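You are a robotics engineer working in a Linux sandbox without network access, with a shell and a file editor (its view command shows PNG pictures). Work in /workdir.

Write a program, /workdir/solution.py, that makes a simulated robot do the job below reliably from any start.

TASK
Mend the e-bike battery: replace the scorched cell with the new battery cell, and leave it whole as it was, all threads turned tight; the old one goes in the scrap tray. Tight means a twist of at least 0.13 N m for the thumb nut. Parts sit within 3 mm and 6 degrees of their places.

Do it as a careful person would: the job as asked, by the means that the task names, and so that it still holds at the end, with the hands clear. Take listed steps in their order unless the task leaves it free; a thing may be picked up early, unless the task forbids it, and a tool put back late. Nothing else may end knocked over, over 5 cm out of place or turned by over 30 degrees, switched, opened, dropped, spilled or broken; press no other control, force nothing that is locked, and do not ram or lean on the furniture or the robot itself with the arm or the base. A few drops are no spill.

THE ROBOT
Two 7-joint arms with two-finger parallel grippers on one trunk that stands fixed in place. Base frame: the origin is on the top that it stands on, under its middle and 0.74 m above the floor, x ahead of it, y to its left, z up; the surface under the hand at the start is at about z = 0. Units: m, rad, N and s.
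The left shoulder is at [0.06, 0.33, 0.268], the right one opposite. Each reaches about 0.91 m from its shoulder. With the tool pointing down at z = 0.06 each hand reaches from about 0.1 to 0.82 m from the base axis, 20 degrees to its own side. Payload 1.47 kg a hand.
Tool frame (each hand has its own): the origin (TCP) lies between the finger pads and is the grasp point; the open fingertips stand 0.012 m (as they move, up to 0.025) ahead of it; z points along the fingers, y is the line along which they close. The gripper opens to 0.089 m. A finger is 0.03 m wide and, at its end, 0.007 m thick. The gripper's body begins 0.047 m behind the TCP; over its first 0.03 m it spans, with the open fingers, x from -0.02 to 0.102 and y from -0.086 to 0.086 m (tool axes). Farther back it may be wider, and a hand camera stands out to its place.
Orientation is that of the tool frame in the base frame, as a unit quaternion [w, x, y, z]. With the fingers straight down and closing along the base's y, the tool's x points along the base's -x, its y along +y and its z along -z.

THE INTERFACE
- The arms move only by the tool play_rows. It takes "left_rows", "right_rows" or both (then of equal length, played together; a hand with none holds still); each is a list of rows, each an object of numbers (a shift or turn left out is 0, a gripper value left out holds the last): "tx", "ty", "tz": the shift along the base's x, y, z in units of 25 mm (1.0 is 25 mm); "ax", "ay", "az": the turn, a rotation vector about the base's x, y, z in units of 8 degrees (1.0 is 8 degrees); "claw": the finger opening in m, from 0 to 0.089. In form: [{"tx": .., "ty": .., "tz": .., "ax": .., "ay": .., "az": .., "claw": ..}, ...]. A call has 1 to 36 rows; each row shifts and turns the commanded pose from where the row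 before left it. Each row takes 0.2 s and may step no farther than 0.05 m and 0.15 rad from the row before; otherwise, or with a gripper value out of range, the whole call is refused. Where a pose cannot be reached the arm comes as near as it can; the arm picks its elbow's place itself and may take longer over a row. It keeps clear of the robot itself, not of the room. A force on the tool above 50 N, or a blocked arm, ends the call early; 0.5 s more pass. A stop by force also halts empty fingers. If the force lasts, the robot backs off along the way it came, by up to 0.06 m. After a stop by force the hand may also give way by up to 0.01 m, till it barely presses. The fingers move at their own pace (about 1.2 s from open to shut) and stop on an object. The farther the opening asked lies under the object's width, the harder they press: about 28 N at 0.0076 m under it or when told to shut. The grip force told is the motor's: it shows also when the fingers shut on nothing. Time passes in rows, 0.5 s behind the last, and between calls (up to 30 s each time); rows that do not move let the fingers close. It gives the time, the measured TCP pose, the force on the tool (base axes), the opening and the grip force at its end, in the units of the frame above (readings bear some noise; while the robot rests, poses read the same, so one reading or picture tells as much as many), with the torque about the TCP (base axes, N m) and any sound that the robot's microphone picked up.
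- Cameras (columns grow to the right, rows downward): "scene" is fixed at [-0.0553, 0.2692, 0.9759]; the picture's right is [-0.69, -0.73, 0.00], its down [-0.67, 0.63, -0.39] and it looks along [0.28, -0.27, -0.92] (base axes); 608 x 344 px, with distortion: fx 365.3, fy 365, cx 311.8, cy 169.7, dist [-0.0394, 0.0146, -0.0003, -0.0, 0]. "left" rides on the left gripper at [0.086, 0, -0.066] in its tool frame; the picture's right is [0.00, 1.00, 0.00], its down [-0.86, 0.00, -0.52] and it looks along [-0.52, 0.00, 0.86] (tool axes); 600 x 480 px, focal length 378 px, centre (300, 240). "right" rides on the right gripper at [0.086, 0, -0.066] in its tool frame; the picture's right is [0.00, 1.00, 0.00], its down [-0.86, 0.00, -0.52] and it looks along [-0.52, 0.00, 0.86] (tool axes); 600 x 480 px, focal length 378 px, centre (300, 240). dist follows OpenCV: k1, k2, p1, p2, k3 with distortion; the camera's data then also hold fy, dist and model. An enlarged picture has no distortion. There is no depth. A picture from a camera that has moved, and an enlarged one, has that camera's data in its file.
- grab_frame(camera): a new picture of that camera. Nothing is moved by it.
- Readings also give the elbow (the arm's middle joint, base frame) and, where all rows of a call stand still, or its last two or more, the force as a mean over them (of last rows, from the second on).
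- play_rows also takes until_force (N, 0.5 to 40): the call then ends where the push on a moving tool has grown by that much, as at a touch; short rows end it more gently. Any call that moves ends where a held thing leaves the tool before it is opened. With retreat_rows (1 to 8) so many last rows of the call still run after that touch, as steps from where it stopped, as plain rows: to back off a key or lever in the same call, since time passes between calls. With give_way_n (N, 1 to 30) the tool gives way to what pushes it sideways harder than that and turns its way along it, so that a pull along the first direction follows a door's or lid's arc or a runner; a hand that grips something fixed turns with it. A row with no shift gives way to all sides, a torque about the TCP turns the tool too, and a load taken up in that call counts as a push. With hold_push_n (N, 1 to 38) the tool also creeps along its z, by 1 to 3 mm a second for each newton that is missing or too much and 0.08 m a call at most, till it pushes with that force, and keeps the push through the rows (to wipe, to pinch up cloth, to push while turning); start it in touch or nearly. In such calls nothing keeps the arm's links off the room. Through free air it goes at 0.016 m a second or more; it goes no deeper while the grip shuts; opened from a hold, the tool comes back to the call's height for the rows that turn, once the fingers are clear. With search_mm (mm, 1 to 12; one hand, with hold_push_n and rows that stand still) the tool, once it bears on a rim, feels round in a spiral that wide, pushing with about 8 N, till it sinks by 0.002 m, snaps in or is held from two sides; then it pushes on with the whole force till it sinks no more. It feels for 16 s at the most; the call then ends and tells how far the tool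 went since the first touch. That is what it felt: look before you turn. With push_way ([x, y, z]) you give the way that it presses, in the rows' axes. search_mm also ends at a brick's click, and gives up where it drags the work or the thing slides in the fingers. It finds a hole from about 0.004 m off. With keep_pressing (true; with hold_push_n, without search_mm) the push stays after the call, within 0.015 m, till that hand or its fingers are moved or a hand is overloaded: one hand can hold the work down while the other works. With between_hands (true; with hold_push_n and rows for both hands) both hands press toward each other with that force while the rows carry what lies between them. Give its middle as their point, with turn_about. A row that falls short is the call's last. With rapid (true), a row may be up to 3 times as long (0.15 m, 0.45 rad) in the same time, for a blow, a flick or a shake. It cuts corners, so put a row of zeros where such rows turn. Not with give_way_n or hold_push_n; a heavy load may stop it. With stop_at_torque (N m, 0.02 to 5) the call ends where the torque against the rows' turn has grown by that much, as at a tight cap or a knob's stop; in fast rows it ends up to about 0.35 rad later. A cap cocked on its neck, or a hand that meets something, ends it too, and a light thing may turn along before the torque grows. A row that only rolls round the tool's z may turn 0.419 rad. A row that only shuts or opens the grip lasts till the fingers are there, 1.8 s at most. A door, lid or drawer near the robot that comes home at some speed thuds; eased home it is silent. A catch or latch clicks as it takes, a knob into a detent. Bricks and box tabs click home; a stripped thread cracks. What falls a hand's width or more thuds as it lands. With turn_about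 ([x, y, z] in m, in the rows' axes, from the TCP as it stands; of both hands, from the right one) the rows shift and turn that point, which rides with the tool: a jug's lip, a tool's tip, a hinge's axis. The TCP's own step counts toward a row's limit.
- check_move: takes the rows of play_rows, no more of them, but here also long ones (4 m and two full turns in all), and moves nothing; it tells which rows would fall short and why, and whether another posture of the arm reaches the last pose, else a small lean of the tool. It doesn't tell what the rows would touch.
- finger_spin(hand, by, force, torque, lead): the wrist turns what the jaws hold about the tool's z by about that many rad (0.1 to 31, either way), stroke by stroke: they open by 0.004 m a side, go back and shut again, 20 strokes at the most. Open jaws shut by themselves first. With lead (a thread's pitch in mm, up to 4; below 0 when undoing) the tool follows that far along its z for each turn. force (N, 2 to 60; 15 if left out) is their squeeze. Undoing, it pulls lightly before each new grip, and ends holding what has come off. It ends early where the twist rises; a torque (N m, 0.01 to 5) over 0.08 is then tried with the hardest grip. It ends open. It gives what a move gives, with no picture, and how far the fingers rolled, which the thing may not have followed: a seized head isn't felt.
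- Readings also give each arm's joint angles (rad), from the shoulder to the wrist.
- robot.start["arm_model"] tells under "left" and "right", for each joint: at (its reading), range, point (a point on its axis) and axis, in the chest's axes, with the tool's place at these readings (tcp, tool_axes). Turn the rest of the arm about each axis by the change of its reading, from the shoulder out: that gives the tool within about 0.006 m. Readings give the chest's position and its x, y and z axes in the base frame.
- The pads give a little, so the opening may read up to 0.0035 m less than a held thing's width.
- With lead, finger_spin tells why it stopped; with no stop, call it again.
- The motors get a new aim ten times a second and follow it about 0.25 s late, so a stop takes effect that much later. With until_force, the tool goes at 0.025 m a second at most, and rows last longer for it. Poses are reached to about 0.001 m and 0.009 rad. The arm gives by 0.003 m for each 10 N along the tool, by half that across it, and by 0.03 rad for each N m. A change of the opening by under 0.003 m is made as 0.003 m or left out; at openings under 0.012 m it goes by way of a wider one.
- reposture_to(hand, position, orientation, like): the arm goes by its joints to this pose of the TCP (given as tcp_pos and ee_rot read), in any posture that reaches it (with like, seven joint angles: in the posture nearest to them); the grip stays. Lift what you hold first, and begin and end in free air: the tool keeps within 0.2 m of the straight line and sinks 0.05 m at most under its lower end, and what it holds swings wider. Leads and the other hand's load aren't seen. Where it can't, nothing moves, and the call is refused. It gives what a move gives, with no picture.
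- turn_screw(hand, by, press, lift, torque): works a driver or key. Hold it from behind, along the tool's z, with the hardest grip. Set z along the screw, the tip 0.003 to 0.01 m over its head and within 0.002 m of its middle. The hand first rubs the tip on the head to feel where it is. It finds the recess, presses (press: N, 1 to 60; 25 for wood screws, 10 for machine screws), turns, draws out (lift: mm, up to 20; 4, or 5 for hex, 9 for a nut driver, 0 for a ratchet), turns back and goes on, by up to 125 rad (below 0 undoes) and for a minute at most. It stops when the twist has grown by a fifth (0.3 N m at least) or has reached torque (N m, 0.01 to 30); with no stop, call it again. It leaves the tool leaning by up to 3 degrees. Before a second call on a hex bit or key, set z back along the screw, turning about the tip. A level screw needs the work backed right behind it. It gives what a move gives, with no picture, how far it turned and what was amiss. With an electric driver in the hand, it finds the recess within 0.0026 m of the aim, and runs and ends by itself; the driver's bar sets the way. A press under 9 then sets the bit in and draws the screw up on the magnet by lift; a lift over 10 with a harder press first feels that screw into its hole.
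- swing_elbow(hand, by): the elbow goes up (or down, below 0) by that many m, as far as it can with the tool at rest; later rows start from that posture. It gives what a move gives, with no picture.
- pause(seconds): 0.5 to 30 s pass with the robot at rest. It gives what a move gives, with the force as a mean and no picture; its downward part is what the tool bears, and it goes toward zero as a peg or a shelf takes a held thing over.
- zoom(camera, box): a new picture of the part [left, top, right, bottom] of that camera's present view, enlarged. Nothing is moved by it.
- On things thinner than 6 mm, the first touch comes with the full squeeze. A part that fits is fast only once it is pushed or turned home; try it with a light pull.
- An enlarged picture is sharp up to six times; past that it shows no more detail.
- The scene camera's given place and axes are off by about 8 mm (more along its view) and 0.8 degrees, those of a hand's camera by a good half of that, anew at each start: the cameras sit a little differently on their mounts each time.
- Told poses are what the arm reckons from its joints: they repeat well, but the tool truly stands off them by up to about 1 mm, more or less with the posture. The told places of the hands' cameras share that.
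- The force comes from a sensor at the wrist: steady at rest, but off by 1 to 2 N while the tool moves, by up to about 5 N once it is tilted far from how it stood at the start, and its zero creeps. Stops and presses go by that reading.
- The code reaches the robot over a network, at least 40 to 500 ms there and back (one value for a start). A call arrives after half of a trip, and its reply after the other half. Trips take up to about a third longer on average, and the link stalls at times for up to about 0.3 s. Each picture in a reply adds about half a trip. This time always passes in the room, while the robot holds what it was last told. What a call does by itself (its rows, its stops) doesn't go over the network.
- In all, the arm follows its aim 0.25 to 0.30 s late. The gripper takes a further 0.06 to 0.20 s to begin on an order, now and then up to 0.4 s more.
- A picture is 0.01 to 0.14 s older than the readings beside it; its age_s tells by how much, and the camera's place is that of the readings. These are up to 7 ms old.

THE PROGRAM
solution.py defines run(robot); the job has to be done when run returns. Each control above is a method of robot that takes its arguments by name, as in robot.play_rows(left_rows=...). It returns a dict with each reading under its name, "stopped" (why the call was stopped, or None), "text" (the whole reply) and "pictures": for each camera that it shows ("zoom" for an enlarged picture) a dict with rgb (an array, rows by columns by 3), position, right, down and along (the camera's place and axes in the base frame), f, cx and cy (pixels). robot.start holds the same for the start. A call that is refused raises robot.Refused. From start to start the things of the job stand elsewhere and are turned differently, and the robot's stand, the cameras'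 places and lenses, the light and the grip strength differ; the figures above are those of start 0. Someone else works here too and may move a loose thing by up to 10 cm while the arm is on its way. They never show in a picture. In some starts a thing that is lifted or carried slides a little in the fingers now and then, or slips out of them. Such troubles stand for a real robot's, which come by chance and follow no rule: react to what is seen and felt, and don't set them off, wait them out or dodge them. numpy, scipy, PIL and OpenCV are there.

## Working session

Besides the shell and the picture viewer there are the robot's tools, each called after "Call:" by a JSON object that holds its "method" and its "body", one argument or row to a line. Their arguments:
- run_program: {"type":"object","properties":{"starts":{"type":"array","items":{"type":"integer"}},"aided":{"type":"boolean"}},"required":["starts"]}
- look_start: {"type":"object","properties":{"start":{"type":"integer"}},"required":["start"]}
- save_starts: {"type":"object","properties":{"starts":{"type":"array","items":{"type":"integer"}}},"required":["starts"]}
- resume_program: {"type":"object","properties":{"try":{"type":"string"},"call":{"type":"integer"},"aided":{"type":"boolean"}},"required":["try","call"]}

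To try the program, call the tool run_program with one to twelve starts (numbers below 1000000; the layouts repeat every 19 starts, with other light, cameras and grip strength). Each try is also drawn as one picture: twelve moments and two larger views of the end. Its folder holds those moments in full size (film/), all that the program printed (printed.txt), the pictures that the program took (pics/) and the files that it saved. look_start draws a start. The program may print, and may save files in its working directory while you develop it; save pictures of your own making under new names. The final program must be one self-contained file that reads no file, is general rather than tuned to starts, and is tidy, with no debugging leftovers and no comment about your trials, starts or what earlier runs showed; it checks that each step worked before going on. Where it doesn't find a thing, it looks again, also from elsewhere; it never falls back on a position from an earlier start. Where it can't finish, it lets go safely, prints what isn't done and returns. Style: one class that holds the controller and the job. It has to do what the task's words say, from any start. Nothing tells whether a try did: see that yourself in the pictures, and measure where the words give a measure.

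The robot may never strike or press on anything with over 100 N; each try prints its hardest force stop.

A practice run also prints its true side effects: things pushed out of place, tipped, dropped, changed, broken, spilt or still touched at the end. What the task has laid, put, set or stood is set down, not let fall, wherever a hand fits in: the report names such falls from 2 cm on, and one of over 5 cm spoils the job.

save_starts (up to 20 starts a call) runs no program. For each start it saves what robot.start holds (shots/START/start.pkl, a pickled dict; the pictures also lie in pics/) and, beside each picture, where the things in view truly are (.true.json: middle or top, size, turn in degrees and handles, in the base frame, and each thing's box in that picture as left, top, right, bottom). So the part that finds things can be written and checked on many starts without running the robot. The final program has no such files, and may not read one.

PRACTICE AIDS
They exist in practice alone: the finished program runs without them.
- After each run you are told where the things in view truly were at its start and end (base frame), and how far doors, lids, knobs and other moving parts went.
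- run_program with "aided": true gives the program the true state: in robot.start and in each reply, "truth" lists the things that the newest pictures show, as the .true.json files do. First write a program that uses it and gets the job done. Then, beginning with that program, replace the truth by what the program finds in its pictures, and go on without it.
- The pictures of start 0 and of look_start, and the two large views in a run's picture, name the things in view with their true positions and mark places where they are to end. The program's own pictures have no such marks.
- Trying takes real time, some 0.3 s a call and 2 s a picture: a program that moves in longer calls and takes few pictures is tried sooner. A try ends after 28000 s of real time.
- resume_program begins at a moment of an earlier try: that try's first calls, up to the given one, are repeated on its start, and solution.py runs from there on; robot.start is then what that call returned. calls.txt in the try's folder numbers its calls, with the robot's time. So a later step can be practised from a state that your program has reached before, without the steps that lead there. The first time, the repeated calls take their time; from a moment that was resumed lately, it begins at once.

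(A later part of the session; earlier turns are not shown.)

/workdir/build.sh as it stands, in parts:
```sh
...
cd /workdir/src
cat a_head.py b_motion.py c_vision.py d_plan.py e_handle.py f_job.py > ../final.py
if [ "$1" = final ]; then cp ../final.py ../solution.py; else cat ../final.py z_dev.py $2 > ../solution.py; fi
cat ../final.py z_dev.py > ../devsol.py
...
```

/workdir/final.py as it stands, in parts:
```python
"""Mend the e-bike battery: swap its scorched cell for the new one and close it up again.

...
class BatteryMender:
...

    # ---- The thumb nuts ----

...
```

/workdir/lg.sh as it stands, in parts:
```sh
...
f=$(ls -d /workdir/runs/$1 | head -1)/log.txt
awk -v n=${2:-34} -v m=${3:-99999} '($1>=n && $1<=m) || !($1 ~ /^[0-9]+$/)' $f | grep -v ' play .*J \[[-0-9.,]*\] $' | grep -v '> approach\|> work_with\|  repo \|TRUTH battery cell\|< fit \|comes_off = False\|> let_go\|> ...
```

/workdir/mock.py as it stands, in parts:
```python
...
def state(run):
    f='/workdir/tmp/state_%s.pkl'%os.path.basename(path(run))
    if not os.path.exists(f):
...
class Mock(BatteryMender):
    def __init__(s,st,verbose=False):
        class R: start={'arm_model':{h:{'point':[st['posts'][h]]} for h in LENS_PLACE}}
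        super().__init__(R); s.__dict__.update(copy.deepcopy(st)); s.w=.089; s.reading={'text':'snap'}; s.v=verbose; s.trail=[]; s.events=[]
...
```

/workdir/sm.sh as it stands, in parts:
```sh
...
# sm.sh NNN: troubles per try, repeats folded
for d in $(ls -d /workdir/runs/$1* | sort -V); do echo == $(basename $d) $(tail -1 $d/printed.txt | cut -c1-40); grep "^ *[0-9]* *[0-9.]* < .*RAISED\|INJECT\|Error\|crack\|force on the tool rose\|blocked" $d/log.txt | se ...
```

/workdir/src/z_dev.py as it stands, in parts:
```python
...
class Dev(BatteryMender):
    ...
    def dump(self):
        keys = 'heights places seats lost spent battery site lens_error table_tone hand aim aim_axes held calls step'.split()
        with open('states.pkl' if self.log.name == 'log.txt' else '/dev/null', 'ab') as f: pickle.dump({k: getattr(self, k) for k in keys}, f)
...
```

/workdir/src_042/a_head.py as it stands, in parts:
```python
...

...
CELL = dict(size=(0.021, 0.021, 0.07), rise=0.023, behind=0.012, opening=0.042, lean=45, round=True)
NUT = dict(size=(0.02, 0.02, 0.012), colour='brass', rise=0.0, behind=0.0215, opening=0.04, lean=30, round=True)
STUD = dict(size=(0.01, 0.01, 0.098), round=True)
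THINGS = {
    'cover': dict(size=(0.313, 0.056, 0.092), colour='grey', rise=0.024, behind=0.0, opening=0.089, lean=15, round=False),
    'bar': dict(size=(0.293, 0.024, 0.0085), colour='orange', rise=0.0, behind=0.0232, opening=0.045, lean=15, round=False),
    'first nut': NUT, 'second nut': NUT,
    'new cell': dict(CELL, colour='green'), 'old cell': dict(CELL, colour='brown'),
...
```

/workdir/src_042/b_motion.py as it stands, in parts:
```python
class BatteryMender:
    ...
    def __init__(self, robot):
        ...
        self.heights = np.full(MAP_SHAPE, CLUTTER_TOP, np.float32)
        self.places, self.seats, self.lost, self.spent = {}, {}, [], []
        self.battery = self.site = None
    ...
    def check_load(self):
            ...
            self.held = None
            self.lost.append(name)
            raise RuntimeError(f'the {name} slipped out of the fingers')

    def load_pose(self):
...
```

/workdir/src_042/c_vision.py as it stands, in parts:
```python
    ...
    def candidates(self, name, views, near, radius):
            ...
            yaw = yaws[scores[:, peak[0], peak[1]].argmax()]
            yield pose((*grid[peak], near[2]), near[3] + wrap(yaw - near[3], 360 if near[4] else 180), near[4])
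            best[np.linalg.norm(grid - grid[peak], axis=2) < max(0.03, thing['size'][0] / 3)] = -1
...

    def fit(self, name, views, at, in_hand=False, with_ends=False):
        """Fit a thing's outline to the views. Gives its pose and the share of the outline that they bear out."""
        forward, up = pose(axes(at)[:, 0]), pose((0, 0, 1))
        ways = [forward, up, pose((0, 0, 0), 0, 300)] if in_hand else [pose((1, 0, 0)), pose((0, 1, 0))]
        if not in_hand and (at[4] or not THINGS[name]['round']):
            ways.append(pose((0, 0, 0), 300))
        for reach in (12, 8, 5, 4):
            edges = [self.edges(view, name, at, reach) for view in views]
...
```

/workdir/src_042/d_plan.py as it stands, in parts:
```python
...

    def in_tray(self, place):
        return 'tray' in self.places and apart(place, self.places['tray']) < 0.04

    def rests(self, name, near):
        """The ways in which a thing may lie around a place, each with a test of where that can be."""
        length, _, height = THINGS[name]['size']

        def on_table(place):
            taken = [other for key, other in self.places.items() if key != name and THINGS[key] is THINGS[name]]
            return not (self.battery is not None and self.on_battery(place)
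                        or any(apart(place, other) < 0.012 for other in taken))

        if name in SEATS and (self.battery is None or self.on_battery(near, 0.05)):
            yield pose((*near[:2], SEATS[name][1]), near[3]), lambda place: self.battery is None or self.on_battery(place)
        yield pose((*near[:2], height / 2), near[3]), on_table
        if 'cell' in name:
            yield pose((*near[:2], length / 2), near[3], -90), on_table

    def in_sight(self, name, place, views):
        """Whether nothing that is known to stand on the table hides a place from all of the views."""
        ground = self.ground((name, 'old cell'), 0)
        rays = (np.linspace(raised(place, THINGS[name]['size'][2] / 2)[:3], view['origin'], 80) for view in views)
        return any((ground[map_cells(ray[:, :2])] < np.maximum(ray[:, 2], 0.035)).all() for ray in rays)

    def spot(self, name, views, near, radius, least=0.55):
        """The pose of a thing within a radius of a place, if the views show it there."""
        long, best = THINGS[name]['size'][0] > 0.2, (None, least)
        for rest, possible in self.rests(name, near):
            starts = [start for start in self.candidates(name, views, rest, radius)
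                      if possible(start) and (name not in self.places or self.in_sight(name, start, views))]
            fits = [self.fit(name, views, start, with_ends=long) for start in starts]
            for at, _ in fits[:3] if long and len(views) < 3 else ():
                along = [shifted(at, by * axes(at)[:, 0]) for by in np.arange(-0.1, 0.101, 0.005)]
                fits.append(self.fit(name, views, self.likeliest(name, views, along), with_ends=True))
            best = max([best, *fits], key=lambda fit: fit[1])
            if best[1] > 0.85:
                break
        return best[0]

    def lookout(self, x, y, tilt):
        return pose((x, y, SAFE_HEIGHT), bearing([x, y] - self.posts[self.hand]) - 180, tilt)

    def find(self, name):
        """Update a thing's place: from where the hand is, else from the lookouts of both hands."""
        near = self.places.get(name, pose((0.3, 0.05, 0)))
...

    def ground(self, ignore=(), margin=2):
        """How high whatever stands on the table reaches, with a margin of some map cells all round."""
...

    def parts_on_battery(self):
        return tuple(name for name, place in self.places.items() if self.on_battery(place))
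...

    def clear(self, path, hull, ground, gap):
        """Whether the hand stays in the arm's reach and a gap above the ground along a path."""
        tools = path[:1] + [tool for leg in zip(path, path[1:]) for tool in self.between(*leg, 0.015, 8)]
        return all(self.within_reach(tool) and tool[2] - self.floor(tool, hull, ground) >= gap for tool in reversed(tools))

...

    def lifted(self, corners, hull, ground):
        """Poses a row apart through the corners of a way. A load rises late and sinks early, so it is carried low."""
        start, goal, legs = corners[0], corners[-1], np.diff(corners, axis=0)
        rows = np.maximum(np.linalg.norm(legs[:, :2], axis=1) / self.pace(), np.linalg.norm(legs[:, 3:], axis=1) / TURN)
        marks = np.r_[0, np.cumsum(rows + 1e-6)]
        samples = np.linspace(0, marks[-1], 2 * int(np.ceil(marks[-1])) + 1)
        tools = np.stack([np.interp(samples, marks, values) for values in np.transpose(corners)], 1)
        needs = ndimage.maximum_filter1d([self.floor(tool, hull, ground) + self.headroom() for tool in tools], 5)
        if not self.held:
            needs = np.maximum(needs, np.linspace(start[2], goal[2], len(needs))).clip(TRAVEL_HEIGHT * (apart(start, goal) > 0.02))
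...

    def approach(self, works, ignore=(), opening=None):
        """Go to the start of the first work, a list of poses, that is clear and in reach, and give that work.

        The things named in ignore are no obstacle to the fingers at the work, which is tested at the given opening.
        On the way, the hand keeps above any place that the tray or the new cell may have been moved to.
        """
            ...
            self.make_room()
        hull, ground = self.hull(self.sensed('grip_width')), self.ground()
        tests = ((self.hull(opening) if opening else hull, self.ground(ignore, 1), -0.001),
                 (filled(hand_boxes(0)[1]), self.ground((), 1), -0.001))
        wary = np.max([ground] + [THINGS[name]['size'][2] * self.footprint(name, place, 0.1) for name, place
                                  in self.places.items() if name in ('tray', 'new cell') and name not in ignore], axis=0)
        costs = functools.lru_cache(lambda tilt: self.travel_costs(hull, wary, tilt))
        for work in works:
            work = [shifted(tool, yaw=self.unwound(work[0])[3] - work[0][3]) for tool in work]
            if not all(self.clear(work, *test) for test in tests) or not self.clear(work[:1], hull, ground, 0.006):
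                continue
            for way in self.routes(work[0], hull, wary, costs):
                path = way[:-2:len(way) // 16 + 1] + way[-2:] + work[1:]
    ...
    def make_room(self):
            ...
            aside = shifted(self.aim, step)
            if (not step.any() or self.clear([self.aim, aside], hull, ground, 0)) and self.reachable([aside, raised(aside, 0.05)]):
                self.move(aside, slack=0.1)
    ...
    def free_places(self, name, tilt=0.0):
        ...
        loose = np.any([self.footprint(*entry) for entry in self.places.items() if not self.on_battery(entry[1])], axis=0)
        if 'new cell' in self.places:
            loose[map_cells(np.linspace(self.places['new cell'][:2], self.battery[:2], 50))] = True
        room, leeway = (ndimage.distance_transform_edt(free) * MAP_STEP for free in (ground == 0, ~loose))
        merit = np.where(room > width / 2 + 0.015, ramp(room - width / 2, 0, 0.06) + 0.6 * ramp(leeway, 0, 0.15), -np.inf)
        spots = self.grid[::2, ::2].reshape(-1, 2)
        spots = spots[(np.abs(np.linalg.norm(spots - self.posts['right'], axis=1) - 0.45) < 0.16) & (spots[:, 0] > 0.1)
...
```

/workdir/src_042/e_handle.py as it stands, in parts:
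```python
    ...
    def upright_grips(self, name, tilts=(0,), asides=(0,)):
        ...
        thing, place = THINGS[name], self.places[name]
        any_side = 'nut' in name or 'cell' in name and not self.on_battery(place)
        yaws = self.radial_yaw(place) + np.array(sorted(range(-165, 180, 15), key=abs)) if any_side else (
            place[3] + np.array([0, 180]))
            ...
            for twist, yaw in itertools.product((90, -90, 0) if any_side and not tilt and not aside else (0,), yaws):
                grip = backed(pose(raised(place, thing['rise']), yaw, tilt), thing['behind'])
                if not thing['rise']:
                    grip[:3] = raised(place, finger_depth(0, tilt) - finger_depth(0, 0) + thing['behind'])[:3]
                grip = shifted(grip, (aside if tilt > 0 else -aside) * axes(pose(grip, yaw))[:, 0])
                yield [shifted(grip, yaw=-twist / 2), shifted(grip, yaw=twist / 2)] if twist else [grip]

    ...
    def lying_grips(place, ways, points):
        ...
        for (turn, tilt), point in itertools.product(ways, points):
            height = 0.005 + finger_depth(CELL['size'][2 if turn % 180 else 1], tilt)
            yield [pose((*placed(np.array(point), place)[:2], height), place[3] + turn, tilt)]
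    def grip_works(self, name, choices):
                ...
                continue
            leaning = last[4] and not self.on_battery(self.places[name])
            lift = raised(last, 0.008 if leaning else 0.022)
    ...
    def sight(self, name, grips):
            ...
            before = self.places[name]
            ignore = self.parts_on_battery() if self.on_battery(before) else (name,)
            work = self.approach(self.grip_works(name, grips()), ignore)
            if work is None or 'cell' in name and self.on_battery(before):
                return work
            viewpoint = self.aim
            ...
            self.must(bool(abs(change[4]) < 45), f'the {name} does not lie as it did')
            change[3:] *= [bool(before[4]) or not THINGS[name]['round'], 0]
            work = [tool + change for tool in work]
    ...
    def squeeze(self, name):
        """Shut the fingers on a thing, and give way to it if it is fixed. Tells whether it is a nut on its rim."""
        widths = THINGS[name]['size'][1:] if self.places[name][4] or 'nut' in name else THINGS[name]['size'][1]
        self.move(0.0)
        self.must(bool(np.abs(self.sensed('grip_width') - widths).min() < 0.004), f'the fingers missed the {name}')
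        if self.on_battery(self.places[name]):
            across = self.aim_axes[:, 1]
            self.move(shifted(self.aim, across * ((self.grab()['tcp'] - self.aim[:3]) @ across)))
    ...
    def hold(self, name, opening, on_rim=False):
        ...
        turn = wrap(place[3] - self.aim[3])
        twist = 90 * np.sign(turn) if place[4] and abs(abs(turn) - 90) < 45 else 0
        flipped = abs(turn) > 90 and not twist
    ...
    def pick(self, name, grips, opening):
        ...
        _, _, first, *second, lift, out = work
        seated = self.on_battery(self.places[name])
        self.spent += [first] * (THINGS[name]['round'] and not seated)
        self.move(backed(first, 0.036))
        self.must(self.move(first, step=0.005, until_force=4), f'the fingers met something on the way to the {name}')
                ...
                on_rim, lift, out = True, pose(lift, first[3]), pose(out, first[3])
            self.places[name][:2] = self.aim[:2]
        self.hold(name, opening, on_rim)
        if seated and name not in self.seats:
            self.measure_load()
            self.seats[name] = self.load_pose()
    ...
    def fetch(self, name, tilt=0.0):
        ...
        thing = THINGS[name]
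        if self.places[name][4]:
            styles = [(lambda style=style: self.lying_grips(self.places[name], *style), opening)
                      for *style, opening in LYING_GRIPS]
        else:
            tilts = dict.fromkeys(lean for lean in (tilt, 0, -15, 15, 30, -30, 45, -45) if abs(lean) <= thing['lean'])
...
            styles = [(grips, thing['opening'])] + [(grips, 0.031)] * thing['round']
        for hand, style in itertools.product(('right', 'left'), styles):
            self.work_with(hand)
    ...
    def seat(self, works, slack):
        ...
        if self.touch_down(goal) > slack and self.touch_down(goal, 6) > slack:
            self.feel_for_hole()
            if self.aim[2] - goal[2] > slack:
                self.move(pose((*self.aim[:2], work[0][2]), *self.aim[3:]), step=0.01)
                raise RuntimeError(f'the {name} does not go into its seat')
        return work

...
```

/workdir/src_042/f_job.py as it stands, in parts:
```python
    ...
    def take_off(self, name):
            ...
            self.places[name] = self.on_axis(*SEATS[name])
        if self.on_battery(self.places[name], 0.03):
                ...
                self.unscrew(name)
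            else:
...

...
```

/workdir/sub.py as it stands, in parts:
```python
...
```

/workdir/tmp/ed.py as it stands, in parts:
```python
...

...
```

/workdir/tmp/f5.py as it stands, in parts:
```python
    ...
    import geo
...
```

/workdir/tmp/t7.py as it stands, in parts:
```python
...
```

```bash
cd /workdir && cat > tmp/e10.py <<'EOF'
from sub import sub
s=open('src/d_plan.py').read()
a=s.index('    def in_tray'); b=s.index('    def in_sight')
s=s[:a]+'''    def in_tray(self, place):
        tray = self.places.get('tray')
        return tray is not None and (np.abs((place - tray)[:3] @ axes(tray))[:2] < [0.05, 0.038]).all()

    def seated(self, name):
        """Whether a part is in its own place on the battery, or nearly."""
        place = self.places[name]
        seat = self.on_axis(*SEATS[name]) if name in SEATS else self.on_axis(CELL_SITES[self.site], CELL_HEIGHT)
        return apart(place, seat) < 0.008 and abs(place[2] - seat[2]) < 0.02 and abs(place[4]) < 10

    def rests(self, name, near, anywhere):
        """The ways in which a thing may lie around a place, each with a test of where that can be."""
        length, _, height = THINGS[name]['size']
        twins = [place for other, place in self.places.items() if other != name and THINGS[other] is THINGS[name]]
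        tops = self.tops((name, 'tray', 'old cell', 'new cell', 'first nut', 'second nut'))

        def lies_at(level, place):
            under = tops[self.footprint(name, pose(place, place[3]), 0 if length > 0.2 else -0.007)]
            return (np.abs(under - level) < 0.002).any() and all(apart(place, twin) > 0.012 for twin in twins)

        if self.battery is None:
            yield pose((*near[:2], SEATS[name][1]), near[3]), lambda place: True
            return
        if name in self.places and name not in self.lost and near[2] > height / 2 + 0.005:
            yield near, lambda place: apart(place, near) < 0.02
        for level in np.unique(tops) if anywhere else [0]:
            yield pose((*near[:2], level + height / 2), near[3]), functools.partial(lies_at, level)
            if 'cell' in name:
                yield pose((*near[:2], level + length / 2), near[3], -90), functools.partial(lies_at, level)
        if name in SEATS and anywhere:
            seat = self.on_axis(*SEATS[name])
            yield pose((*near[:2], seat[2]), near[3]), lambda place: apart(place, seat) < 0.02

'''+s[b:]
a=s.index('    def spot'); b=s.index('    def lookout')
s=s[:a]+'''    def spot(self, name, views, near, radius, least=0.55):
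        """The pose of a thing within a radius of a place, if the views show it there."""
        (length, _, height), best = THINGS[name]['size'], (None, least)
        for rest, possible in self.rests(name, near, anywhere=radius > 0.2 and name in self.seats):
            starts = [start for start in self.candidates(name, views, rest, radius)
                      if possible(start) and (name not in self.places or self.in_sight(name, start, views))]
            fit = functools.partial(self.fit, name, views, with_ends=length > 0.2,
                                    aloft=length > 0.2 and name in self.seats and rest[2] > height / 2 + 0.005)
            fits = [fit(start) for start in starts]
            for at, _ in fits[:3] if length > 0.2 and len(views) < 3 else ():
                along = [shifted(at, by * axes(at)[:, 0]) for by in np.arange(-0.1, 0.101, 0.005)]
                fits.append(fit(self.likeliest(name, views, along)))
            best = max([best, *fits], key=lambda found: found[1])
            if best[1] > 0.85:
                break
            if best[0] is not None and 'cell' not in name or rest[4]:
                best = best[0], best[1] + 0.05 * any(found is best for found in fits)
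        return best[0]

'''+s[b:]
a=s.index('    def ground'); b=s.index('    def parts_on_battery')
s=s[:a]+'''    def tops(self, ignore=()):
        """How high the known things reach, as a map."""
        tops = [placed(block(THINGS[name]['size']), place)[:, 2].max().round(4) * self.footprint(name, place)
                for name, place in self.places.items() if name not in ignore]
        return np.max([np.zeros(MAP_SHAPE), *tops], axis=0)

    def ground(self, ignore=(), margin=2):
        """How high whatever stands on the table reaches, with a margin of some map cells all round."""
        heights = np.maximum(self.heights, self.tops(ignore))
        for post in ([0, 0], *self.posts.values()):
            heights[np.linalg.norm(self.grid - post, axis=2) < POST + 0.01 * margin] = CLUTTER_TOP
        return ndimage.maximum_filter(heights, 2 * margin + 1)

'''+s[b:]
open('src/d_plan.py','w').write(s)
sub('d_plan.py',
'''    def lifted(self, corners, hull, ground):
        """Poses a row apart through the corners of a way. A load rises late and sinks early, so it is carried low."""
''','''    def lifted(self, corners, hull, ground):
        """Poses a row apart through the corners of a way. A load rises late and sinks early, so it is carried low.

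        Where the way begins or ends close beside something tall, it passes that without a margin.
        """
''',
'''        needs = ndimage.maximum_filter1d([self.floor(tool, hull, ground) + self.headroom() for tool in tools], 5)
''','''        roomy, tight = (np.array([self.floor(tool, hull, heights) for tool in tools])
                        for heights in (ground, ndimage.minimum_filter(ground, 7)))
        beside = (roomy > tight + 0.1) & (roomy > 0.16)
        beside = np.logical_and.accumulate(beside) | np.logical_and.accumulate(beside[::-1])[::-1]
        low = np.array([self.floor(tool, hull, np.where(ground < 0.12, ground, 0)) for tool in tools])
        needs = ndimage.maximum_filter1d(np.where(beside, np.maximum(tight, low), roomy) + self.headroom(), 5)
''',
'''    def approach(self''','''    def clear_works(self, works, ignore, opening):
        """Those of the works, lists of poses, along which the hand touches nothing; the tightest come last.

        The things named in ignore are no obstacle to the fingers, which are taken to be at the given opening.
        """
        hull, body, tight = self.hull(opening), filled(hand_boxes(0)[1]), []
        grounds = [(self.ground(ignore, margin), self.ground((), margin)) for margin in (0, 1)]

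        def fits(work, some, whole):
            return self.clear(work, hull, some) and self.clear(work, body, whole) and self.clear(work[:1], hull, whole)

        for work in works:
            work = [shifted(tool, yaw=self.unwound(work[0])[3] - work[0][3]) for tool in work]
            if fits(work, *grounds[1]):
                yield work
            else:
                tight.append(work)
        yield from (work for work in tight if fits(work, *grounds[0]))

    def approach(self''',
'''        """Go to the start of the first work, a list of poses, that is clear and in reach, and give that work.

        The things named in ignore are no obstacle to the fingers at the work, which is tested at the given opening.
''','''        """Go to the start of the first work that is clear and in reach, and give that work.

''',
'''        hull, ground = self.hull(self.sensed('grip_width')), self.ground()
        tests = ((self.hull(opening) if opening else hull, self.ground(ignore, 1), -0.001),
                 (filled(hand_boxes(0)[1]), self.ground((), 1), -0.001))
''','''        hull, ground = self.hull(self.sensed('grip_width')), self.ground()
''',
'''        for work in works:
            work = [shifted(tool, yaw=self.unwound(work[0])[3] - work[0][3]) for tool in work]
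            if not all(self.clear(work, *test) for test in tests) or not self.clear(work[:1], hull, ground, 0.006):
                continue
            for way''','''        for work in self.clear_works(works, ignore, opening or self.sensed('grip_width')):
            for way''',
'''    def clear(self, path, hull, ground, gap):
        """Whether the hand stays in the arm's reach and a gap above the ground along a path."""''','''    def clear(self, path, hull, ground):
        """Whether the hand stays in the arm's reach and above the ground along a path."""''',
"tool[2] - self.floor(tool, hull, ground) >= gap for", "self.floor(tool, hull, ground) < tool[2] + 0.001 for",
"hull, ground, 0)) and self.reachable", "hull, ground)) and self.reachable",
'''        if 'new cell' in self.places:
            loose[map_cells(np.linspace(self.places['new cell'][:2], self.battery[:2], 50))] = True
        room, leeway = (ndimage.distance_transform_edt(free) * MAP_STEP for free in (ground == 0, ~loose))
        merit = np.where(room > width / 2 + 0.015, ramp(room - width / 2, 0, 0.06) + 0.6 * ramp(leeway, 0, 0.15), -np.inf)
''','''        for end in {'new cell', 'tray'} & set(self.places):
            loose[map_cells(np.linspace(self.places[end][:2], self.battery[:2], 50))] = True
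        room, leeway, sky = (ndimage.distance_transform_edt(free) * MAP_STEP for free in (ground == 0, ~loose, ground < 0.12))
        merit = ramp(room - width / 2, 0, 0.06) + 0.6 * ramp(leeway, 0, 0.15) + 0.5 * ramp(sky, 0.03, 0.16)
        merit[room < width / 2 + 0.015] = -np.inf
''')
sub('c_vision.py', "def fit(self, name, views, at, in_hand=False, with_ends=False):", "def fit(self, name, views, at, in_hand=False, aloft=False, with_ends=False):",
'''        forward, up = pose(axes(at)[:, 0]), pose((0, 0, 1))
        ways = [forward, up, pose((0, 0, 0), 0, 300)] if in_hand else [pose((1, 0, 0)), pose((0, 1, 0))]
        if not in_hand and (at[4] or not THINGS[name]['round']):
            ways.append(pose((0, 0, 0), 300))
''','''        x, y, z, yaw, tilt = np.diag([1, 1, 1, 300, 300])
        ways = [pose(axes(at)[:, 0])] if in_hand else [x, y] + [yaw] * bool(at[4] or not THINGS[name]['round'])
        ways += [z, tilt] * (in_hand or aloft)
''',
"near[3] + wrap(yaw - near[3], 360 if near[4] else 180), near[4])", "near[3] + wrap(yaw - near[3], 360 if near[4] else 180), near[4])")
sub('b_motion.py', "self.places, self.seats, self.lost, self.spent = {}, {}, [], []", "self.places, self.seats, self.lost, self.fallen, self.spent = {}, {}, [], set(), []",
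"            self.lost.append(name)\n", "            self.lost.append(name)\n            self.fallen.add(name)\n")
sub('e_handle.py',
'''        any_side = 'nut' in name or 'cell' in name and not self.on_battery(place)
''','''        any_side = 'nut' in name or 'cell' in name and not self.seated(name)
''',
'''                grip = backed(pose(raised(place, thing['rise']), yaw, tilt), thing['behind'])
                if not thing['rise']:
                    grip[:3] = raised(place, finger_depth(0, tilt) - finger_depth(0, 0) + thing['behind'])[:3]
                grip = shifted(grip, (aside if tilt > 0 else -aside) * axes(pose(grip, yaw))[:, 0])
''','''                facing = pose(place, yaw, place[4] * np.cos(np.radians(yaw - place[3])))
                point = pose(placed(np.array([aside if tilt > 0 else -aside, 0, thing['rise']]), facing), yaw, tilt)
                grip = backed(point, thing['behind']) if thing['rise'] else raised(
                    point, finger_depth(0, tilt) - finger_depth(0, 0) + thing['behind'])
''',
'''            height = 0.005 + finger_depth(''', '''            height = place[2] - 0.0055 + finger_depth(''',
"leaning = last[4] and not self.on_battery(self.places[name])", "leaning = last[4] and not self.seated(name)",
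'''            ignore = self.parts_on_battery() if self.on_battery(before) else (name,)
            work = self.approach(self.grip_works(name, grips()), ignore)
            if work is None or 'cell' in name and self.on_battery(before):
''','''            ignore = self.parts_on_battery() if self.seated(name) else (name, 'tray')[:1 + self.in_tray(before)]
            work = self.approach(self.grip_works(name, grips()), ignore)
            if work is None or 'cell' in name and self.seated(name):
''',
"change[3:] *= [bool(before[4]) or not THINGS[name]['round'], 0]", "change[3:] *= [bool(before[4]) or not THINGS[name]['round'], 0]",
"if self.places[name][4] or 'nut' in name else", "if abs(self.places[name][4]) > 45 or 'nut' in name else",
"        if self.on_battery(self.places[name]):\n            across", "        if self.seated(name):\n            across",
"twist = 90 * np.sign(turn) if place[4] and abs", "twist = 90 * np.sign(turn) if abs(place[4]) > 45 and abs",
"        seated = self.on_battery(self.places[name])\n        self.spent += [first] * (THINGS[name]['round'] and not seated)\n", "        seated = self.seated(name)\n        self.spent += [first] * (not seated)\n",
'''            self.places[name][:2] = self.aim[:2]
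''','''            self.places[name][:2] = self.aim[:2]
            if not on_rim:
                self.fallen.discard(name)
''',
'''        if self.places[name][4]:
            styles = [(lambda''','''        if abs(self.places[name][4]) > 45:
            styles = [(lambda''',
'''            tilts = dict.fromkeys(lean for lean in (tilt, 0, -15, 15, 30, -30, 45, -45) if abs(lean) <= thing['lean'])
            grips = functools.partial(self.upright_grips, name, tilts, (0, 0.005, 0.009, 0.013) if thing['round'] else (0, 0.04, 0.08))
            styles = [(grips, thing['opening'])] + [(grips, 0.031)] * thing['round']
''','''            most, asides = (15, (0,)) if self.seated(name) else (thing['lean'], thing['asides'])
            tilts = dict.fromkeys(lean for lean in (tilt, 0, -15, 15, 30, -30, 45, -45) if abs(lean) <= most)
            grips = functools.partial(self.upright_grips, name, tilts, asides)
            styles = [(grips, thing['opening']), (grips, thing['size'][1] + 0.01)]
''',
'''            self.feel_for_hole()
            if self.aim[2] - goal[2] > slack:
                self.move(pose((*self.aim[:2], work[0][2]), *self.aim[3:]), step=0.01)
''','''            self.feel_for_hole()
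            if self.aim[2] - goal[2] > slack or apart(self.aim, goal) > 0.006:
                self.move(pose((*self.aim[:2], work[0][2]), *self.aim[3:]), step=0.01)
                self.fallen.add(name)
''')
sub('a_head.py', "lean=45, round=True)", "lean=45, asides=ASIDES,\n            round=True)", "lean=30, round=True)", "lean=30, asides=ASIDES,\n           round=True)",
"opening=0.089, lean=15, round=False)", "opening=0.089, lean=15,\n                  asides=(0, 0.04, 0.08), round=False)",
"opening=0.045, lean=15, round=False)", "opening=0.045, lean=15,\n                asides=(0, 0.04, 0.08, 0.12), round=False)",
"# The things: size, colour, grip point over the middle, TCP behind the grip point, finger opening, most lean.\n",
"# The things: size, colour, grip point over the middle, TCP behind the grip point, finger opening, and how far\n# a grip may lean and lie aside of the middle.\nASIDES = (0, 0.005, 0.009, 0.012)\n")
sub('f_job.py', '''        if self.on_battery(self.places[name], 0.03):
            if 'nut' in name and apart(self.places[name], self.on_axis(*SEATS[name])) < 0.006:
''','''        if self.on_battery(self.places[name], 0.03) or self.in_tray(self.places[name]):
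            if 'nut' in name and self.seated(name):
''',
'''        """Whether the held thing can go to its place as it is gripped. A nut and the cover need a true grip."""
        name, lean, off_middle = self.held['name'], abs(self.held['tilt']), abs(self.held['offset'][0])
        if 'nut' in name or name == 'cover':
            return lean < 5 and off_middle < (0.01 if name == 'cover' else 0.002)
        return lean < 50 and not self.held['twist']
''','''        """Whether the held thing can go to its place as it is gripped; a nut must be known to lie flat."""
        name, tool = self.held['name'], self.tool_for(np.zeros(5))
        lean, aside = {'cover': (5, 0.01), 'bar': (30, 0.1), 'old cell': (50, 0.1), 'new cell': (20, 0.004)}.get(name, (5, 0.002))
        unsure = 'nut' in name and name in self.fallen
        return abs(tool[4]) < lean and np.hypot(*tool[:2]) < aside and not self.held['twist'] and not unsure
''',
"        if not self.on_battery(self.places[name]) or self.places[name][2] > CELL_HEIGHT + 0.007:", "        if not self.seated(name) or self.places[name][2] > CELL_HEIGHT + 0.007:",
"bool(self.on_battery(self.places[name]) and self.places[name][2]", "bool(self.seated(name) and self.places[name][2]")
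sub('z_dev.py', "seats lost spent", "seats lost fallen spent")
EOF
PYTHONPATH=. python tmp/e10.py && ./build.sh && grep -n "near\[4\]" src/c_vision.py && python mock.py q 2>&1 | paste - - | cut -c1-170
```

```text
1421 final.py
121:        points = placed(points, pose((0, 0, near[2]), 0, near[4]))
134:        yaws = [0] if thing['round'] and not near[4] else range(0, 360 if near[4] else 180, 4)
149:            yield pose((*grid[peak], near[2]), near[3] + wrap(yaw - near[3], 360 if near[4] else 180), near[4])
layout 0 The battery is mended.	    [('r', [0.008, 0.227, 0.068, -234.359, -30.0]), ('r', [0.49, -0.38, 0.07, -141.633, 0.0])] 6s
layout 1 The battery is mended.	    [('r', [0.414, 0.31, 0.07, -223.739, -15.0])] 3s
layout 2 The battery is mended.	    [('r', [0.121, -0.036, 0.07, -131.652, 0.0])] 3s
layout 3 The battery is mended.	    [('r', [0.137, 0.145, 0.07, -54.182, 0.0])] 3s
layout 4 The battery is mended.	    [('r', [0.398, 0.371, 0.07, 34.106, -15.0])] 3s
layout 5 The battery is mended.	    [('r', [0.366, 0.054, 0.07, -83.502, 0.0])] 2s
layout 6 The battery is mended.	    [('l', [0.08, 0.439, 0.068, 22.176, 30.0]), ('r', [0.29, -0.07, 0.07, -86.496, 0.0])] 6s
layout 7 The battery is mended.	    [('r', [0.065, 0.16, 0.07, -45.55, 0.0])] 3s
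layout 8 The battery is mended.	    [('r', [0.439, 0.304, 0.07, -1.068, -15.0])] 7s
layout 9 The battery is mended.	    [('r', [0.159, 0.296, 0.066, -37.957, 45.0]), ('r', [0.11, 0.1, 0.07, -51.633, 0.0])] 8s
layout 10 The battery is mended.	    [('r', [0.211, 0.027, 0.07, -67.877, 0.0])] 4s
layout 11 The battery is mended.	    [('r', [0.049, 0.226, 0.066, -57.861, 45.0]), ('r', [0.27, 0.23, 0.07, -35.556, 0.0])] 11s
layout 12 The battery is mended.	    [('r', [0.035, 0.228, 0.066, -56.557, 45.0]), ('r', [0.24, -0.1, 0.07, -83.047, 0.0])] 8s
layout 13 The battery is mended.	    [('l', [0.05, 0.44, 0.068, -207.279, 30.0]), ('r', [0.34, -0.07, 0.07, -92.121, 0.0])] 6s
layout 14 The battery is mended.	    [('r', [0.154, 0.225, 0.07, -84.602, 0.0])] 3s
layout 15 The battery is mended.	    [('r', [0.329, 0.15, 0.07, -119.294, 0.0])] 5s
layout 16 The battery is mended.	    [('r', [0.179, 0.046, 0.07, -62.554, 0.0])] 3s
layout 17 The battery is mended.	    [('r', [0.186, 0.028, 0.07, -64.381, 0.0])] 4s
layout 18 The battery is mended.	    [('r', [0.233, 0.197, 0.07, -93.127, 0.0])] 2s
```

```bash
cd /workdir && cat > tmp/e11.py <<'EOF'
from sub import sub
sub('d_plan.py', '''each with a test of where that can be."""''', '''each with a test of where that can be, and whether aloft."""''',
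"near[3]), lambda place: True\n", "near[3]), lambda place: True, False\n",
"            yield near, lambda place: apart(place, near) < 0.02\n", "            yield near, lambda place: apart(place, near) < 0.02, True\n",
"near[3]), functools.partial(lies_at, level)\n", "near[3]), functools.partial(lies_at, level), level > 0\n",
"-90), functools.partial(lies_at, level)\n", "-90), functools.partial(lies_at, level), level > 0\n",
"lambda place: apart(place, seat) < 0.02\n", "lambda place: apart(place, seat) < 0.02, True\n",
'''        (length, _, height), best = THINGS[name]['size'], (None, least)
        for rest, possible in self.rests(''', '''        long, best = THINGS[name]['size'][0] > 0.2, (None, least)
        for rest, possible, aloft in self.rests(''',
'''with_ends=length > 0.2,
                                    aloft=length > 0.2 and name in self.seats and rest[2] > height / 2 + 0.005)
''', '''with_ends=long, aloft=long and aloft)
''', "if length > 0.2 and len(views) < 3", "if long and len(views) < 3",
'''            best = max([best, *fits], key=lambda found: found[1])
''', '''            best = max([best, *((at, share - 0.08 * aloft) for at, share in fits)], key=lambda found: found[1])
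''', '''            if best[0] is not None and 'cell' not in name or rest[4]:
                best = best[0], best[1] + 0.05 * any(found is best for found in fits)
''', '')
EOF
PYTHONPATH=. python tmp/e11.py && ./build.sh && cat > tmp/t8.py <<'EOF'
"""t8.py runs: re-run the search for every slipped thing on the recorded views"""
import sys; sys.path.insert(0,'/workdir'); sys.path.insert(0,'/workdir/tmp')
from t7 import *
TN={'bar':'contact rail','cover':'battery cover','old cell':'scorched cell','new cell':'battery cell','first nut':'thumb nut','second nut':'thumb nut'}
def truths(r,name,after):
    it=records(r); next(it)
    for n,(c,a,rep) in enumerate(it,1):
        if n>after and isinstance(rep,dict):
            for t in rep.get('truth',[]):
                if t['name']==TN[name] and 'centre' in t: yield n,t
for r in sorted(sum((glob.glob('/workdir/runs/'+a) for a in sys.argv[1:]),[])):
    S=[s for s in states(r) if s['lost']]; seen=set()
    S=[s for i,s in enumerate(S) if i==0 or s['calls']-S[i-1]['calls']>12 or s['lost']!=S[i-1]['lost']][:6]
    if not S: continue
    m,V=load(r,{n for s in S for n in range(s['calls'],s['calls']+9)})
    for s in S:
        for k in 'heights places seats battery site lost'.split(): setattr(m,k,s[k])
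        name=s['lost'][-1]; near=s['places'][name]; ns=[n for n in sorted(V) if s['calls']<n<s['calls']+9][:2]
        F=BatteryMender.fit; L=[]
        def fit(*a,**k):
            o=F(m,*a,**k); L.append(o); return o
        m.fit=fit; t=time.time(); p=m.spot(name,[V[ns[0]]],near,0.3); t=time.time()-t
        ref=near if p is None else p
        T=[x for n,x in truths(r,name,s['calls']) if n<s['calls']+14 and not (name=='new cell' and x['centre'][2]==0.043)]
        T=min(T,key=lambda x:np.linalg.norm(np.subtract(x['centre'],ref[:3])),default=None)
        print(r[-12:].replace('_start',':'),ns[0],name[:8],None if p is None else p.round(3).tolist(),'%.2f'%max([x for a,x in L if a is p] or [0]),'%.0fs'%t,'| T',T and (T['centre'],T.get('yaw'),T.get('tilt')))
EOF
python tmp/t8.py '042*' '039*' '032*' | sed 's/, / /g'
```

```text
1418 final.py
032:198 93 first nu [0.421 -0.261 0.006 -180.0 0.0] 1.00 0s | T ([0.42 -0.26 0.007] -63.0 0)
032:198 132 second n [0.391 -0.421 0.006 -180.0 0.0] 1.00 0s | T ([0.39 -0.421 0.007] -89.0 0)Traceback (most recent call last):
  File "/workdir/tmp/t8.py", line 22, in <module>
    m.fit=fit; t=time.time(); p=m.spot(name,[V[ns[0]]],near,0.3); t=time.time()-t
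                                ~~~~~~^^^^^^^^^^^^^^^^^^^^^^^^^^
  File "/workdir/devsol.py", line 655, in spot
    fits = [fit(start) for start in starts]
            ~~~^^^^^^^
  File "/workdir/tmp/t8.py", line 21, in fit
    o=F(m,*a,**k); L.append(o); return o
  File "/workdir/devsol.py", line 554, in fit
    ways += [z, tilt] * (in_hand or aloft)
            ~~~~~~~~~~^~~~~~~~~~~~~~~~~~~~
TypeError: can't multiply sequence by non-int of type 'numpy.bool'
```

```bash
cd /workdir && cat > tmp/e12.py <<'EOF'
from sub import sub
sub('c_vision.py', "        ways += [z, tilt] * (in_hand or aloft)\n", "        if in_hand or aloft:\n            ways += [z, tilt]\n")
EOF
PYTHONPATH=. python tmp/e12.py && ./build.sh && python tmp/t8.py '042*' '039*' '032*' | sed 's/, / /g'
```

```text
1419 final.py
032:198 93 first nu [0.421 -0.261 0.006 -180.0 0.0] 1.00 0s | T ([0.42 -0.26 0.007] -63.0 0)
032:198 132 second n [0.391 -0.421 0.006 -180.0 0.0] 1.00 0s | T ([0.39 -0.421 0.007] -89.0 0)
032:204 349 cover [0.19 -0.016 0.046 -96.356 0.0] 0.99 2s | T ([0.189 -0.018 0.046] -97.0 0)
032:204 374 cover [0.154 0.058 0.046 -88.882 0.0] 0.91 2s | T ([0.154 0.056 0.046] -89.0 0)
039:198 157 bar [0.275 0.08 0.084 -89.906 0.609] 0.99 3s | T ([0.275 0.08 0.083] -90.0 0)
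039:202 56 cover [0.307 0.15 0.046 -90.245 0.0] 0.98 2s | T ([0.307 0.15 0.046] -90.0 0)
039:202 295 old cell [0.176 -0.095 0.01 -277.773 -90.0] 0.61 5s | T ([0.178 -0.087 0.011] 173.0 90)
039:202 493 new cell [0.111 0.059 0.01 -271.306 -90.0] 0.94 1s | T ([0.111 0.06 0.011] 179.0 90)
042:209 90 first nu [0.229 -0.061 0.093 0.0 0.0] 0.86 0s | T ([0.225 -0.057 0.099] -82.0 0)
042:209 226 new cell [0.145 -0.013 0.01 98.849 -90.0] 0.79 5s | T ([0.145 -0.013 0.011] 10.0 90)
042:209 265 new cell [0.577 -0.133 0.035 -180.0 0.0] 0.89 0s | T ([0.577 -0.134 0.035] 131.0 0)
042:210 129 second n [0.221 0.151 0.006 0.0 0.0] 1.00 0s | T ([0.221 0.15 0.007] 92.0 180)
042:210 147 second n [0.189 0.056 0.006 -0.0 0.0] 0.98 0s | T ([0.189 0.055 0.007] 45.0 180)
042:210 196 old cell [0.416 0.022 0.019 -10.463 -90.0] 0.78 5s | T None
042:210 249 old cell [0.519 -0.458 0.01 -182.119 -90.0] 0.69 4s | T ([0.521 -0.457 0.011] -93.0 90)
042:211 55 cover [0.35 -0.099 0.046 -93.56 0.0] 0.98 2s | T ([0.35 -0.101 0.046] -94.0 0)
042:211 131 second n [0.171 0.046 0.006 -180.0 0.0] 1.00 0s | T ([0.171 0.045 0.007] -5.0 0)
042:211 201 new cell [0.097 -0.063 0.01 53.035 -90.0] 0.85 5s | T ([0.096 -0.065 0.011] -37.0 90)
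042:211 260 new cell [0.396 -0.335 0.01 -177.361 -90.0] 0.98 1s | T ([0.396 -0.335 0.011] -87.0 90)
042:211 347 second n [0.264 0.155 0.092 0.0 0.0] 0.82 0s | T None
042:212 133 second n [0.345 -0.178 0.006 -180.0 0.0] 1.00 0s | T ([0.347 -0.179 0.011] -41.0 0)
042:212 178 old cell [0.368 0.039 0.035 -180.0 0.0] 0.83 5s | T ([0.392 0.033 0.011] -90.0 90)
042:213 94 first nu [0.297 0.051 0.006 0.0 0.0] 1.00 0s | T ([0.298 0.05 0.007] 59.0 0)
042:213 134 second n [0.298 0.201 0.006 -180.0 0.0] 1.00 0s | T ([0.297 0.201 0.007] 37.0 0)
042:213 154 bar [0.157 0.11 0.004 -89.935 0.0] 0.99 1s | T ([0.157 0.11 0.005] -90.0 0)
042:214 92 first nu [0.333 0.111 0.006 -180.0 0.0] 1.00 0s | T ([0.332 0.11 0.007] 46.0 0)
042:214 169 bar [0.534 -0.1 0.004 -90.398 0.0] 0.99 1s | T ([0.534 -0.101 0.005] -90.0 0)
042:214 216 new cell [0.341 0.093 0.035 0.0 0.0] 0.96 0s | T None
042:214 257 bar [0.534 -0.1 0.004 -90.671 0.0] 0.99 1s | T ([0.534 -0.1 0.005] -90.0 0)
042:214 275 bar [0.404 0.033 0.004 -96.466 0.0] 0.96 1s | T ([0.404 0.032 0.005] -96.0 0)
042:215 316 first nu [0.185 0.061 0.006 0.0 0.0] 0.68 0s | T None
042:216 55 cover [0.362 -0.184 0.046 -89.559 0.0] 0.99 2s | T ([0.361 -0.187 0.046] -90.0 0)
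042:217 129 second n [0.442 -0.356 0.006 -180.0 0.0] 1.00 0s | T ([0.442 -0.357 0.007] 8.0 0)
042:217 180 old cell [0.256 -0.124 0.035 -180.0 0.0] 0.72 4s | T ([0.262 -0.126 0.035] -133.0 0)
042:218 133 second n [0.515 -0.307 0.006 -180.0 0.0] 0.80 0s | T ([0.515 -0.308 0.01] 36.0 90)
042:218 155 bar [0.135 0.109 0.004 -61.82 0.0] 0.99 1s | T ([0.135 0.109 0.005] -62.0 0)
042:218 282 new cell [0.157 0.295 0.035 -180.0 0.0] 0.97 0s | T ([0.159 0.296 0.035] 153.0 0)
042:219 187 old cell [0.178 0.093 0.01 -207.688 -90.0] 1.00 1s | T ([0.178 0.093 0.011] -118.0 90)
042:219 210 old cell None 0.00 4s | T ([0.132 -0.107 0.015] 63.0 90)
042:219 261 bar None 0.00 3s | T ([0.302 -0.327 0.097] -104.0 0)
042:220 154 second n [0.249 0.113 0.006 -180.0 0.0] 1.00 0s | T ([0.248 0.116 0.007] -63.0 180)
042:220 312 new cell [0.283 0.138 0.01 -190.633 -90.0] 0.99 1s | T ([0.282 0.138 0.011] -101.0 90)
042:220 333 new cell [0.282 0.033 0.019 -153.684 -90.0] 0.78 5s | T ([0.282 0.028 0.01] -64.0 90)
```

```bash
cd /workdir && cat > tmp/e13.py <<'EOF'
from sub import sub
sub('d_plan.py', '''        tops = self.tops((name, 'tray', 'old cell', 'new cell', 'first nut', 'second nut'))

        def lies_at(level, place):
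            under = tops[self.footprint(name, pose(place, place[3]), 0 if length > 0.2 else -0.007)]
''', '''        tops = self.tops([name, *(other for other in THINGS if THINGS[other]['round'])])
        tops[tops == THINGS['tray']['size'][2]] = TRAY_FLOOR

        def lies_at(level, place):
            under = tops[self.footprint(name if length > 0.2 else 'first stud', pose(place, place[3]))]
''', "near[2] > height / 2 + 0.005:", "near[2] > height / 2 + 0.003:")
EOF
PYTHONPATH=. python tmp/e13.py && ./build.sh && sed -i 's/^    m.places\[name\]=near$/    m.places[name]=near; m.lost=[name]/; s/near,0.2,0.4); print(n,short(p),\[(int(a\[4\]),round(s,2)) for a,s in L\]\[:10\])/near,0.3,0.4); print(n,short(p),["%.3f %d %.2f"%(a[2],a[4],s) for a,s in sorted(L,key=lambda x:-x[1])[:4]])/' tmp/t7.py && grep -a 'spot bar' runs/042_start219/log.txt | awk '$1>255{print $1}' | head -8 | xargs python tmp/t7.py 042_start219 bar '[.3,-.3,.12,-100,0]'; python tmp/t7.py 042_start220 'new cell' '[.28,.03,.1,0,0]' 333;  python tmp/t7.py 042_start212 'second nut' '[.34,-.18,.1,0,0]' 133; grep -a 'spot old' runs/042_start219/log.txt | awk '$1>208{print $1}' | head -3 | xargs python tmp/t7.py 042_start219 'old cell' '[.13,-.1,.12,-100,0]'
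```

```text
1420 final.py
261 None ['0.105 -5 0.20', '0.004 0 0.17', '0.004 0 0.00', '0.004 0 0.00']
264 [  0.3007  -0.3299  0.0957 -103.8868  0.2323] ['0.096 0 0.98', '0.096 0 0.98', '0.096 0 0.98', '0.004 0 0.50']
268 [  0.3033  -0.3285  0.096 -103.1348  -0.2858] ['0.096 0 1.00', '0.096 0 1.00', '0.095 -1 0.75', '0.094 0 0.69']
271 [  0.3004  -0.33   0.0957 -103.9117  0.2582] ['0.096 0 0.99', '0.096 0 0.99', '0.096 0 0.99', '0.096 0 0.99']
279 [  0.3036  -0.3285  0.0961 -103.1311  -0.3734] ['0.096 0 1.00', '0.096 0 0.94', '0.095 0 0.77', '0.095 0 0.55']
282 [  0.3004  -0.3299  0.0957 -103.9298  0.2837] ['0.096 0 0.99', '0.096 0 0.99', '0.096 0 0.99', '0.096 0 0.99']
290 [  0.3033  -0.3283  0.0957 -103.1359  -0.318 ] ['0.096 0 1.00', '0.096 0 1.00', '0.094 -1 0.76', '0.095 0 0.53']
293 [  0.3004  -0.3301  0.0959 -103.9806  0.367 ] ['0.096 0 0.99', '0.096 0 0.99', '0.096 0 0.99', '0.096 0 0.99']
333 [  0.2816  0.0326  0.019 -153.6846 -90.  ] ['0.019 -90 0.78', '0.059 0 0.24', '0.011 -90 0.14', '0.035 0 0.07']
133 [ 0.3474 -0.1791 0.01  0.   0.  ] ['0.010 0 1.00', '0.006 0 0.30', '0.006 0 0.00', '0.006 0 0.00']
210 None ['0.015 -90 0.44', '0.039 0 0.18', '0.015 -90 0.13', '0.039 0 0.10']
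213 [ 0.1313 -0.1104  0.0145 -22.92  -90.  ] ['0.015 -90 0.81', '0.015 -90 0.68', '0.113 0 0.66', '0.088 -90 0.50']
```

```bash
cd /workdir && cat > tmp/e14.py <<'EOF'
from sub import sub
sub('d_plan.py', '''            return (np.abs(under - level) < 0.002).any() and all(apart(place, twin) > 0.012 for twin in twins)
''', '''            borne = (under == level).any() if level else not (self.on_battery(place) or name != 'tray' and self.in_tray(place))
            return borne and all(apart(place, twin) > 0.012 for twin in twins)
''')
EOF
PYTHONPATH=. python tmp/e14.py && ./build.sh && python tmp/t7.py 042_start220 'new cell' '[.28,.03,.1,0,0]' 333; cat > tmp/m2.py <<'EOF'
"""m2.py run:call[:name=x,y,z,yaw,tilt] ...: go on with the mock from a recorded state"""
import sys; sys.path.insert(0,'/workdir'); sys.path.insert(0,'/workdir/tmp')
from mock import *
from t7 import states
for a in sys.argv[1:]:
    r,n,*more=a.split(':'); s=[s for s in states(r) if s['calls']<=int(n)][-1]; step=s.pop('step'); s.pop('calls')
    s['posts']={h:np.array(next(records(r))['arm_model'][h]['point'][0][:2]) for h in LENS_PLACE}
    m=Mock(s,True); m.lost=[]; k=[0]
    for e in more: name,v=e.split('='); m.places[name]=np.array(eval(v),float)
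    if m.held: m.w=m.held['width']; m.held.setdefault('on_rim',False)
    def attempt(f,tries=1):
        k[0]+=1
        if k[0]==step+1:
            try:
                if m.held: m.put_aside()
                f()
            except RuntimeError as e: print('   FAILED',e)
    m.attempt=attempt; t=time.time(); print('==',a); m.run(); print('%.0fs'%(time.time()-t))
EOF
python tmp/m2.py 042_start209:970 042_start210:440 042_start212:206 042_start213:212 042_start215:325 042_start216:97 '042_start219:294:bar=.302,-.329,.096,-104,0.2' '042_start220:344:new cell=.282,.028,.0105,-154,-90' | grep -v mended
```

```text
1421 final.py
333 [  0.2814  0.0283  0.0105 -153.5061 -90.  ] ['0.011 -90 0.99', '0.011 -90 0.14', '0.035 0 0.07']
== 042_start209:970
    put new cell [0.5, -0.23, 0.07, -165.05, 0.0]
take new cell r [0.5, -0.23, 0.07, -122.196, 0.0]
    put new cell [0.225, 0.091, 0.079, -90.05, 0.0]
1s
== 042_start210:440
take old cell r [0.54, -0.481, 0.03, -180.402, 0.0]
    put old cell [0.539, -0.445, 0.03, -195.06, 0.0]
take old cell r [0.539, -0.445, 0.03, -195.06, 0.0]
    put old cell [0.539, -0.425, 0.03, -195.06, 0.0]
take old cell r [0.539, -0.425, 0.03, -195.06, 0.0]
    put old cell [0.539, -0.415, 0.03, -195.06, 0.0]
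take old cell r [0.539, -0.415, 0.03, -195.06, 0.0]
    put old cell [0.539, -0.415, 0.03, -195.06, 0.0]
   FAILED the old cell cannot be brought to its place
4s
== 042_start212:206
take old cell r [0.394, 0.02, 0.026, -269.63, -15.0]
    put old cell [0.399, -0.321, 0.026, -134.994, -15.0]
take old cell r [0.376, -0.316, 0.03, -44.994, 0.0]
    put old cell [0.399, -0.345, 0.03, -194.994, 0.0]
take old cell r [0.399, -0.345, 0.034, -194.994, -35.0]
    put old cell [0.413, -0.283, 0.055, -224.994, 55.0]
take old cell r [0.43, -0.3, 0.07, -130.365, 0.0]
    put old cell [0.43, -0.3, 0.07, -179.994, 0.0]
   FAILED the old cell cannot be brought to its place
3s
== 042_start213:212
take bar r [0.157, -0.01, 0.027, -269.935, 0.0]
    put bar [0.109, 0.076, 0.027, -74.987, 0.0]
take bar r [0.14, -0.04, 0.027, -74.987, 0.0]
    put bar [0.226, 0.18, 0.106, -269.984, 0.0]
2s
== 042_start215:325
take first nut r [0.173, 0.061, 0.027, -2.78, 0.0]
    put first nut [0.11, 0.112, 0.027, -90.026, 0.0]
take first nut r [0.11, 0.1, 0.027, -36.633, 0.0]
1s
== 042_start216:97
take second nut r [0.175, 0.268, 0.119, -70.879, 0.0]
    put second nut [0.27, 0.13, 0.028, -104.98, 0.0]
0s
== 042_start219:294:bar=.302,-.329,.096,-104,0.2
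take bar r [0.302, -0.329, 0.119, -104.0, 0.0]
    put bar [0.276, 0.03, 0.106, -89.529, -0.2]
0s
== 042_start220:344:new cell=.282,.028,.0105,-154,-90
take new cell r [0.282, 0.028, 0.033, 26.0, 15.0]
    put new cell [0.53, -0.37, 0.033, -180.007, 15.0]
take new cell r [0.51, -0.37, 0.03, -180.007, 0.0]
    put new cell [0.51, -0.37, 0.03, -180.007, 0.0]
take new cell r [0.51, -0.37, 0.03, -180.007, 0.0]
    put new cell [0.51, -0.37, 0.03, -180.007, 0.0]
take new cell r [0.51, -0.37, 0.03, -180.007, 0.0]
    put new cell [0.51, -0.37, 0.03, -180.007, 0.0]
   FAILED the new cell cannot be brought to its place
6s
```

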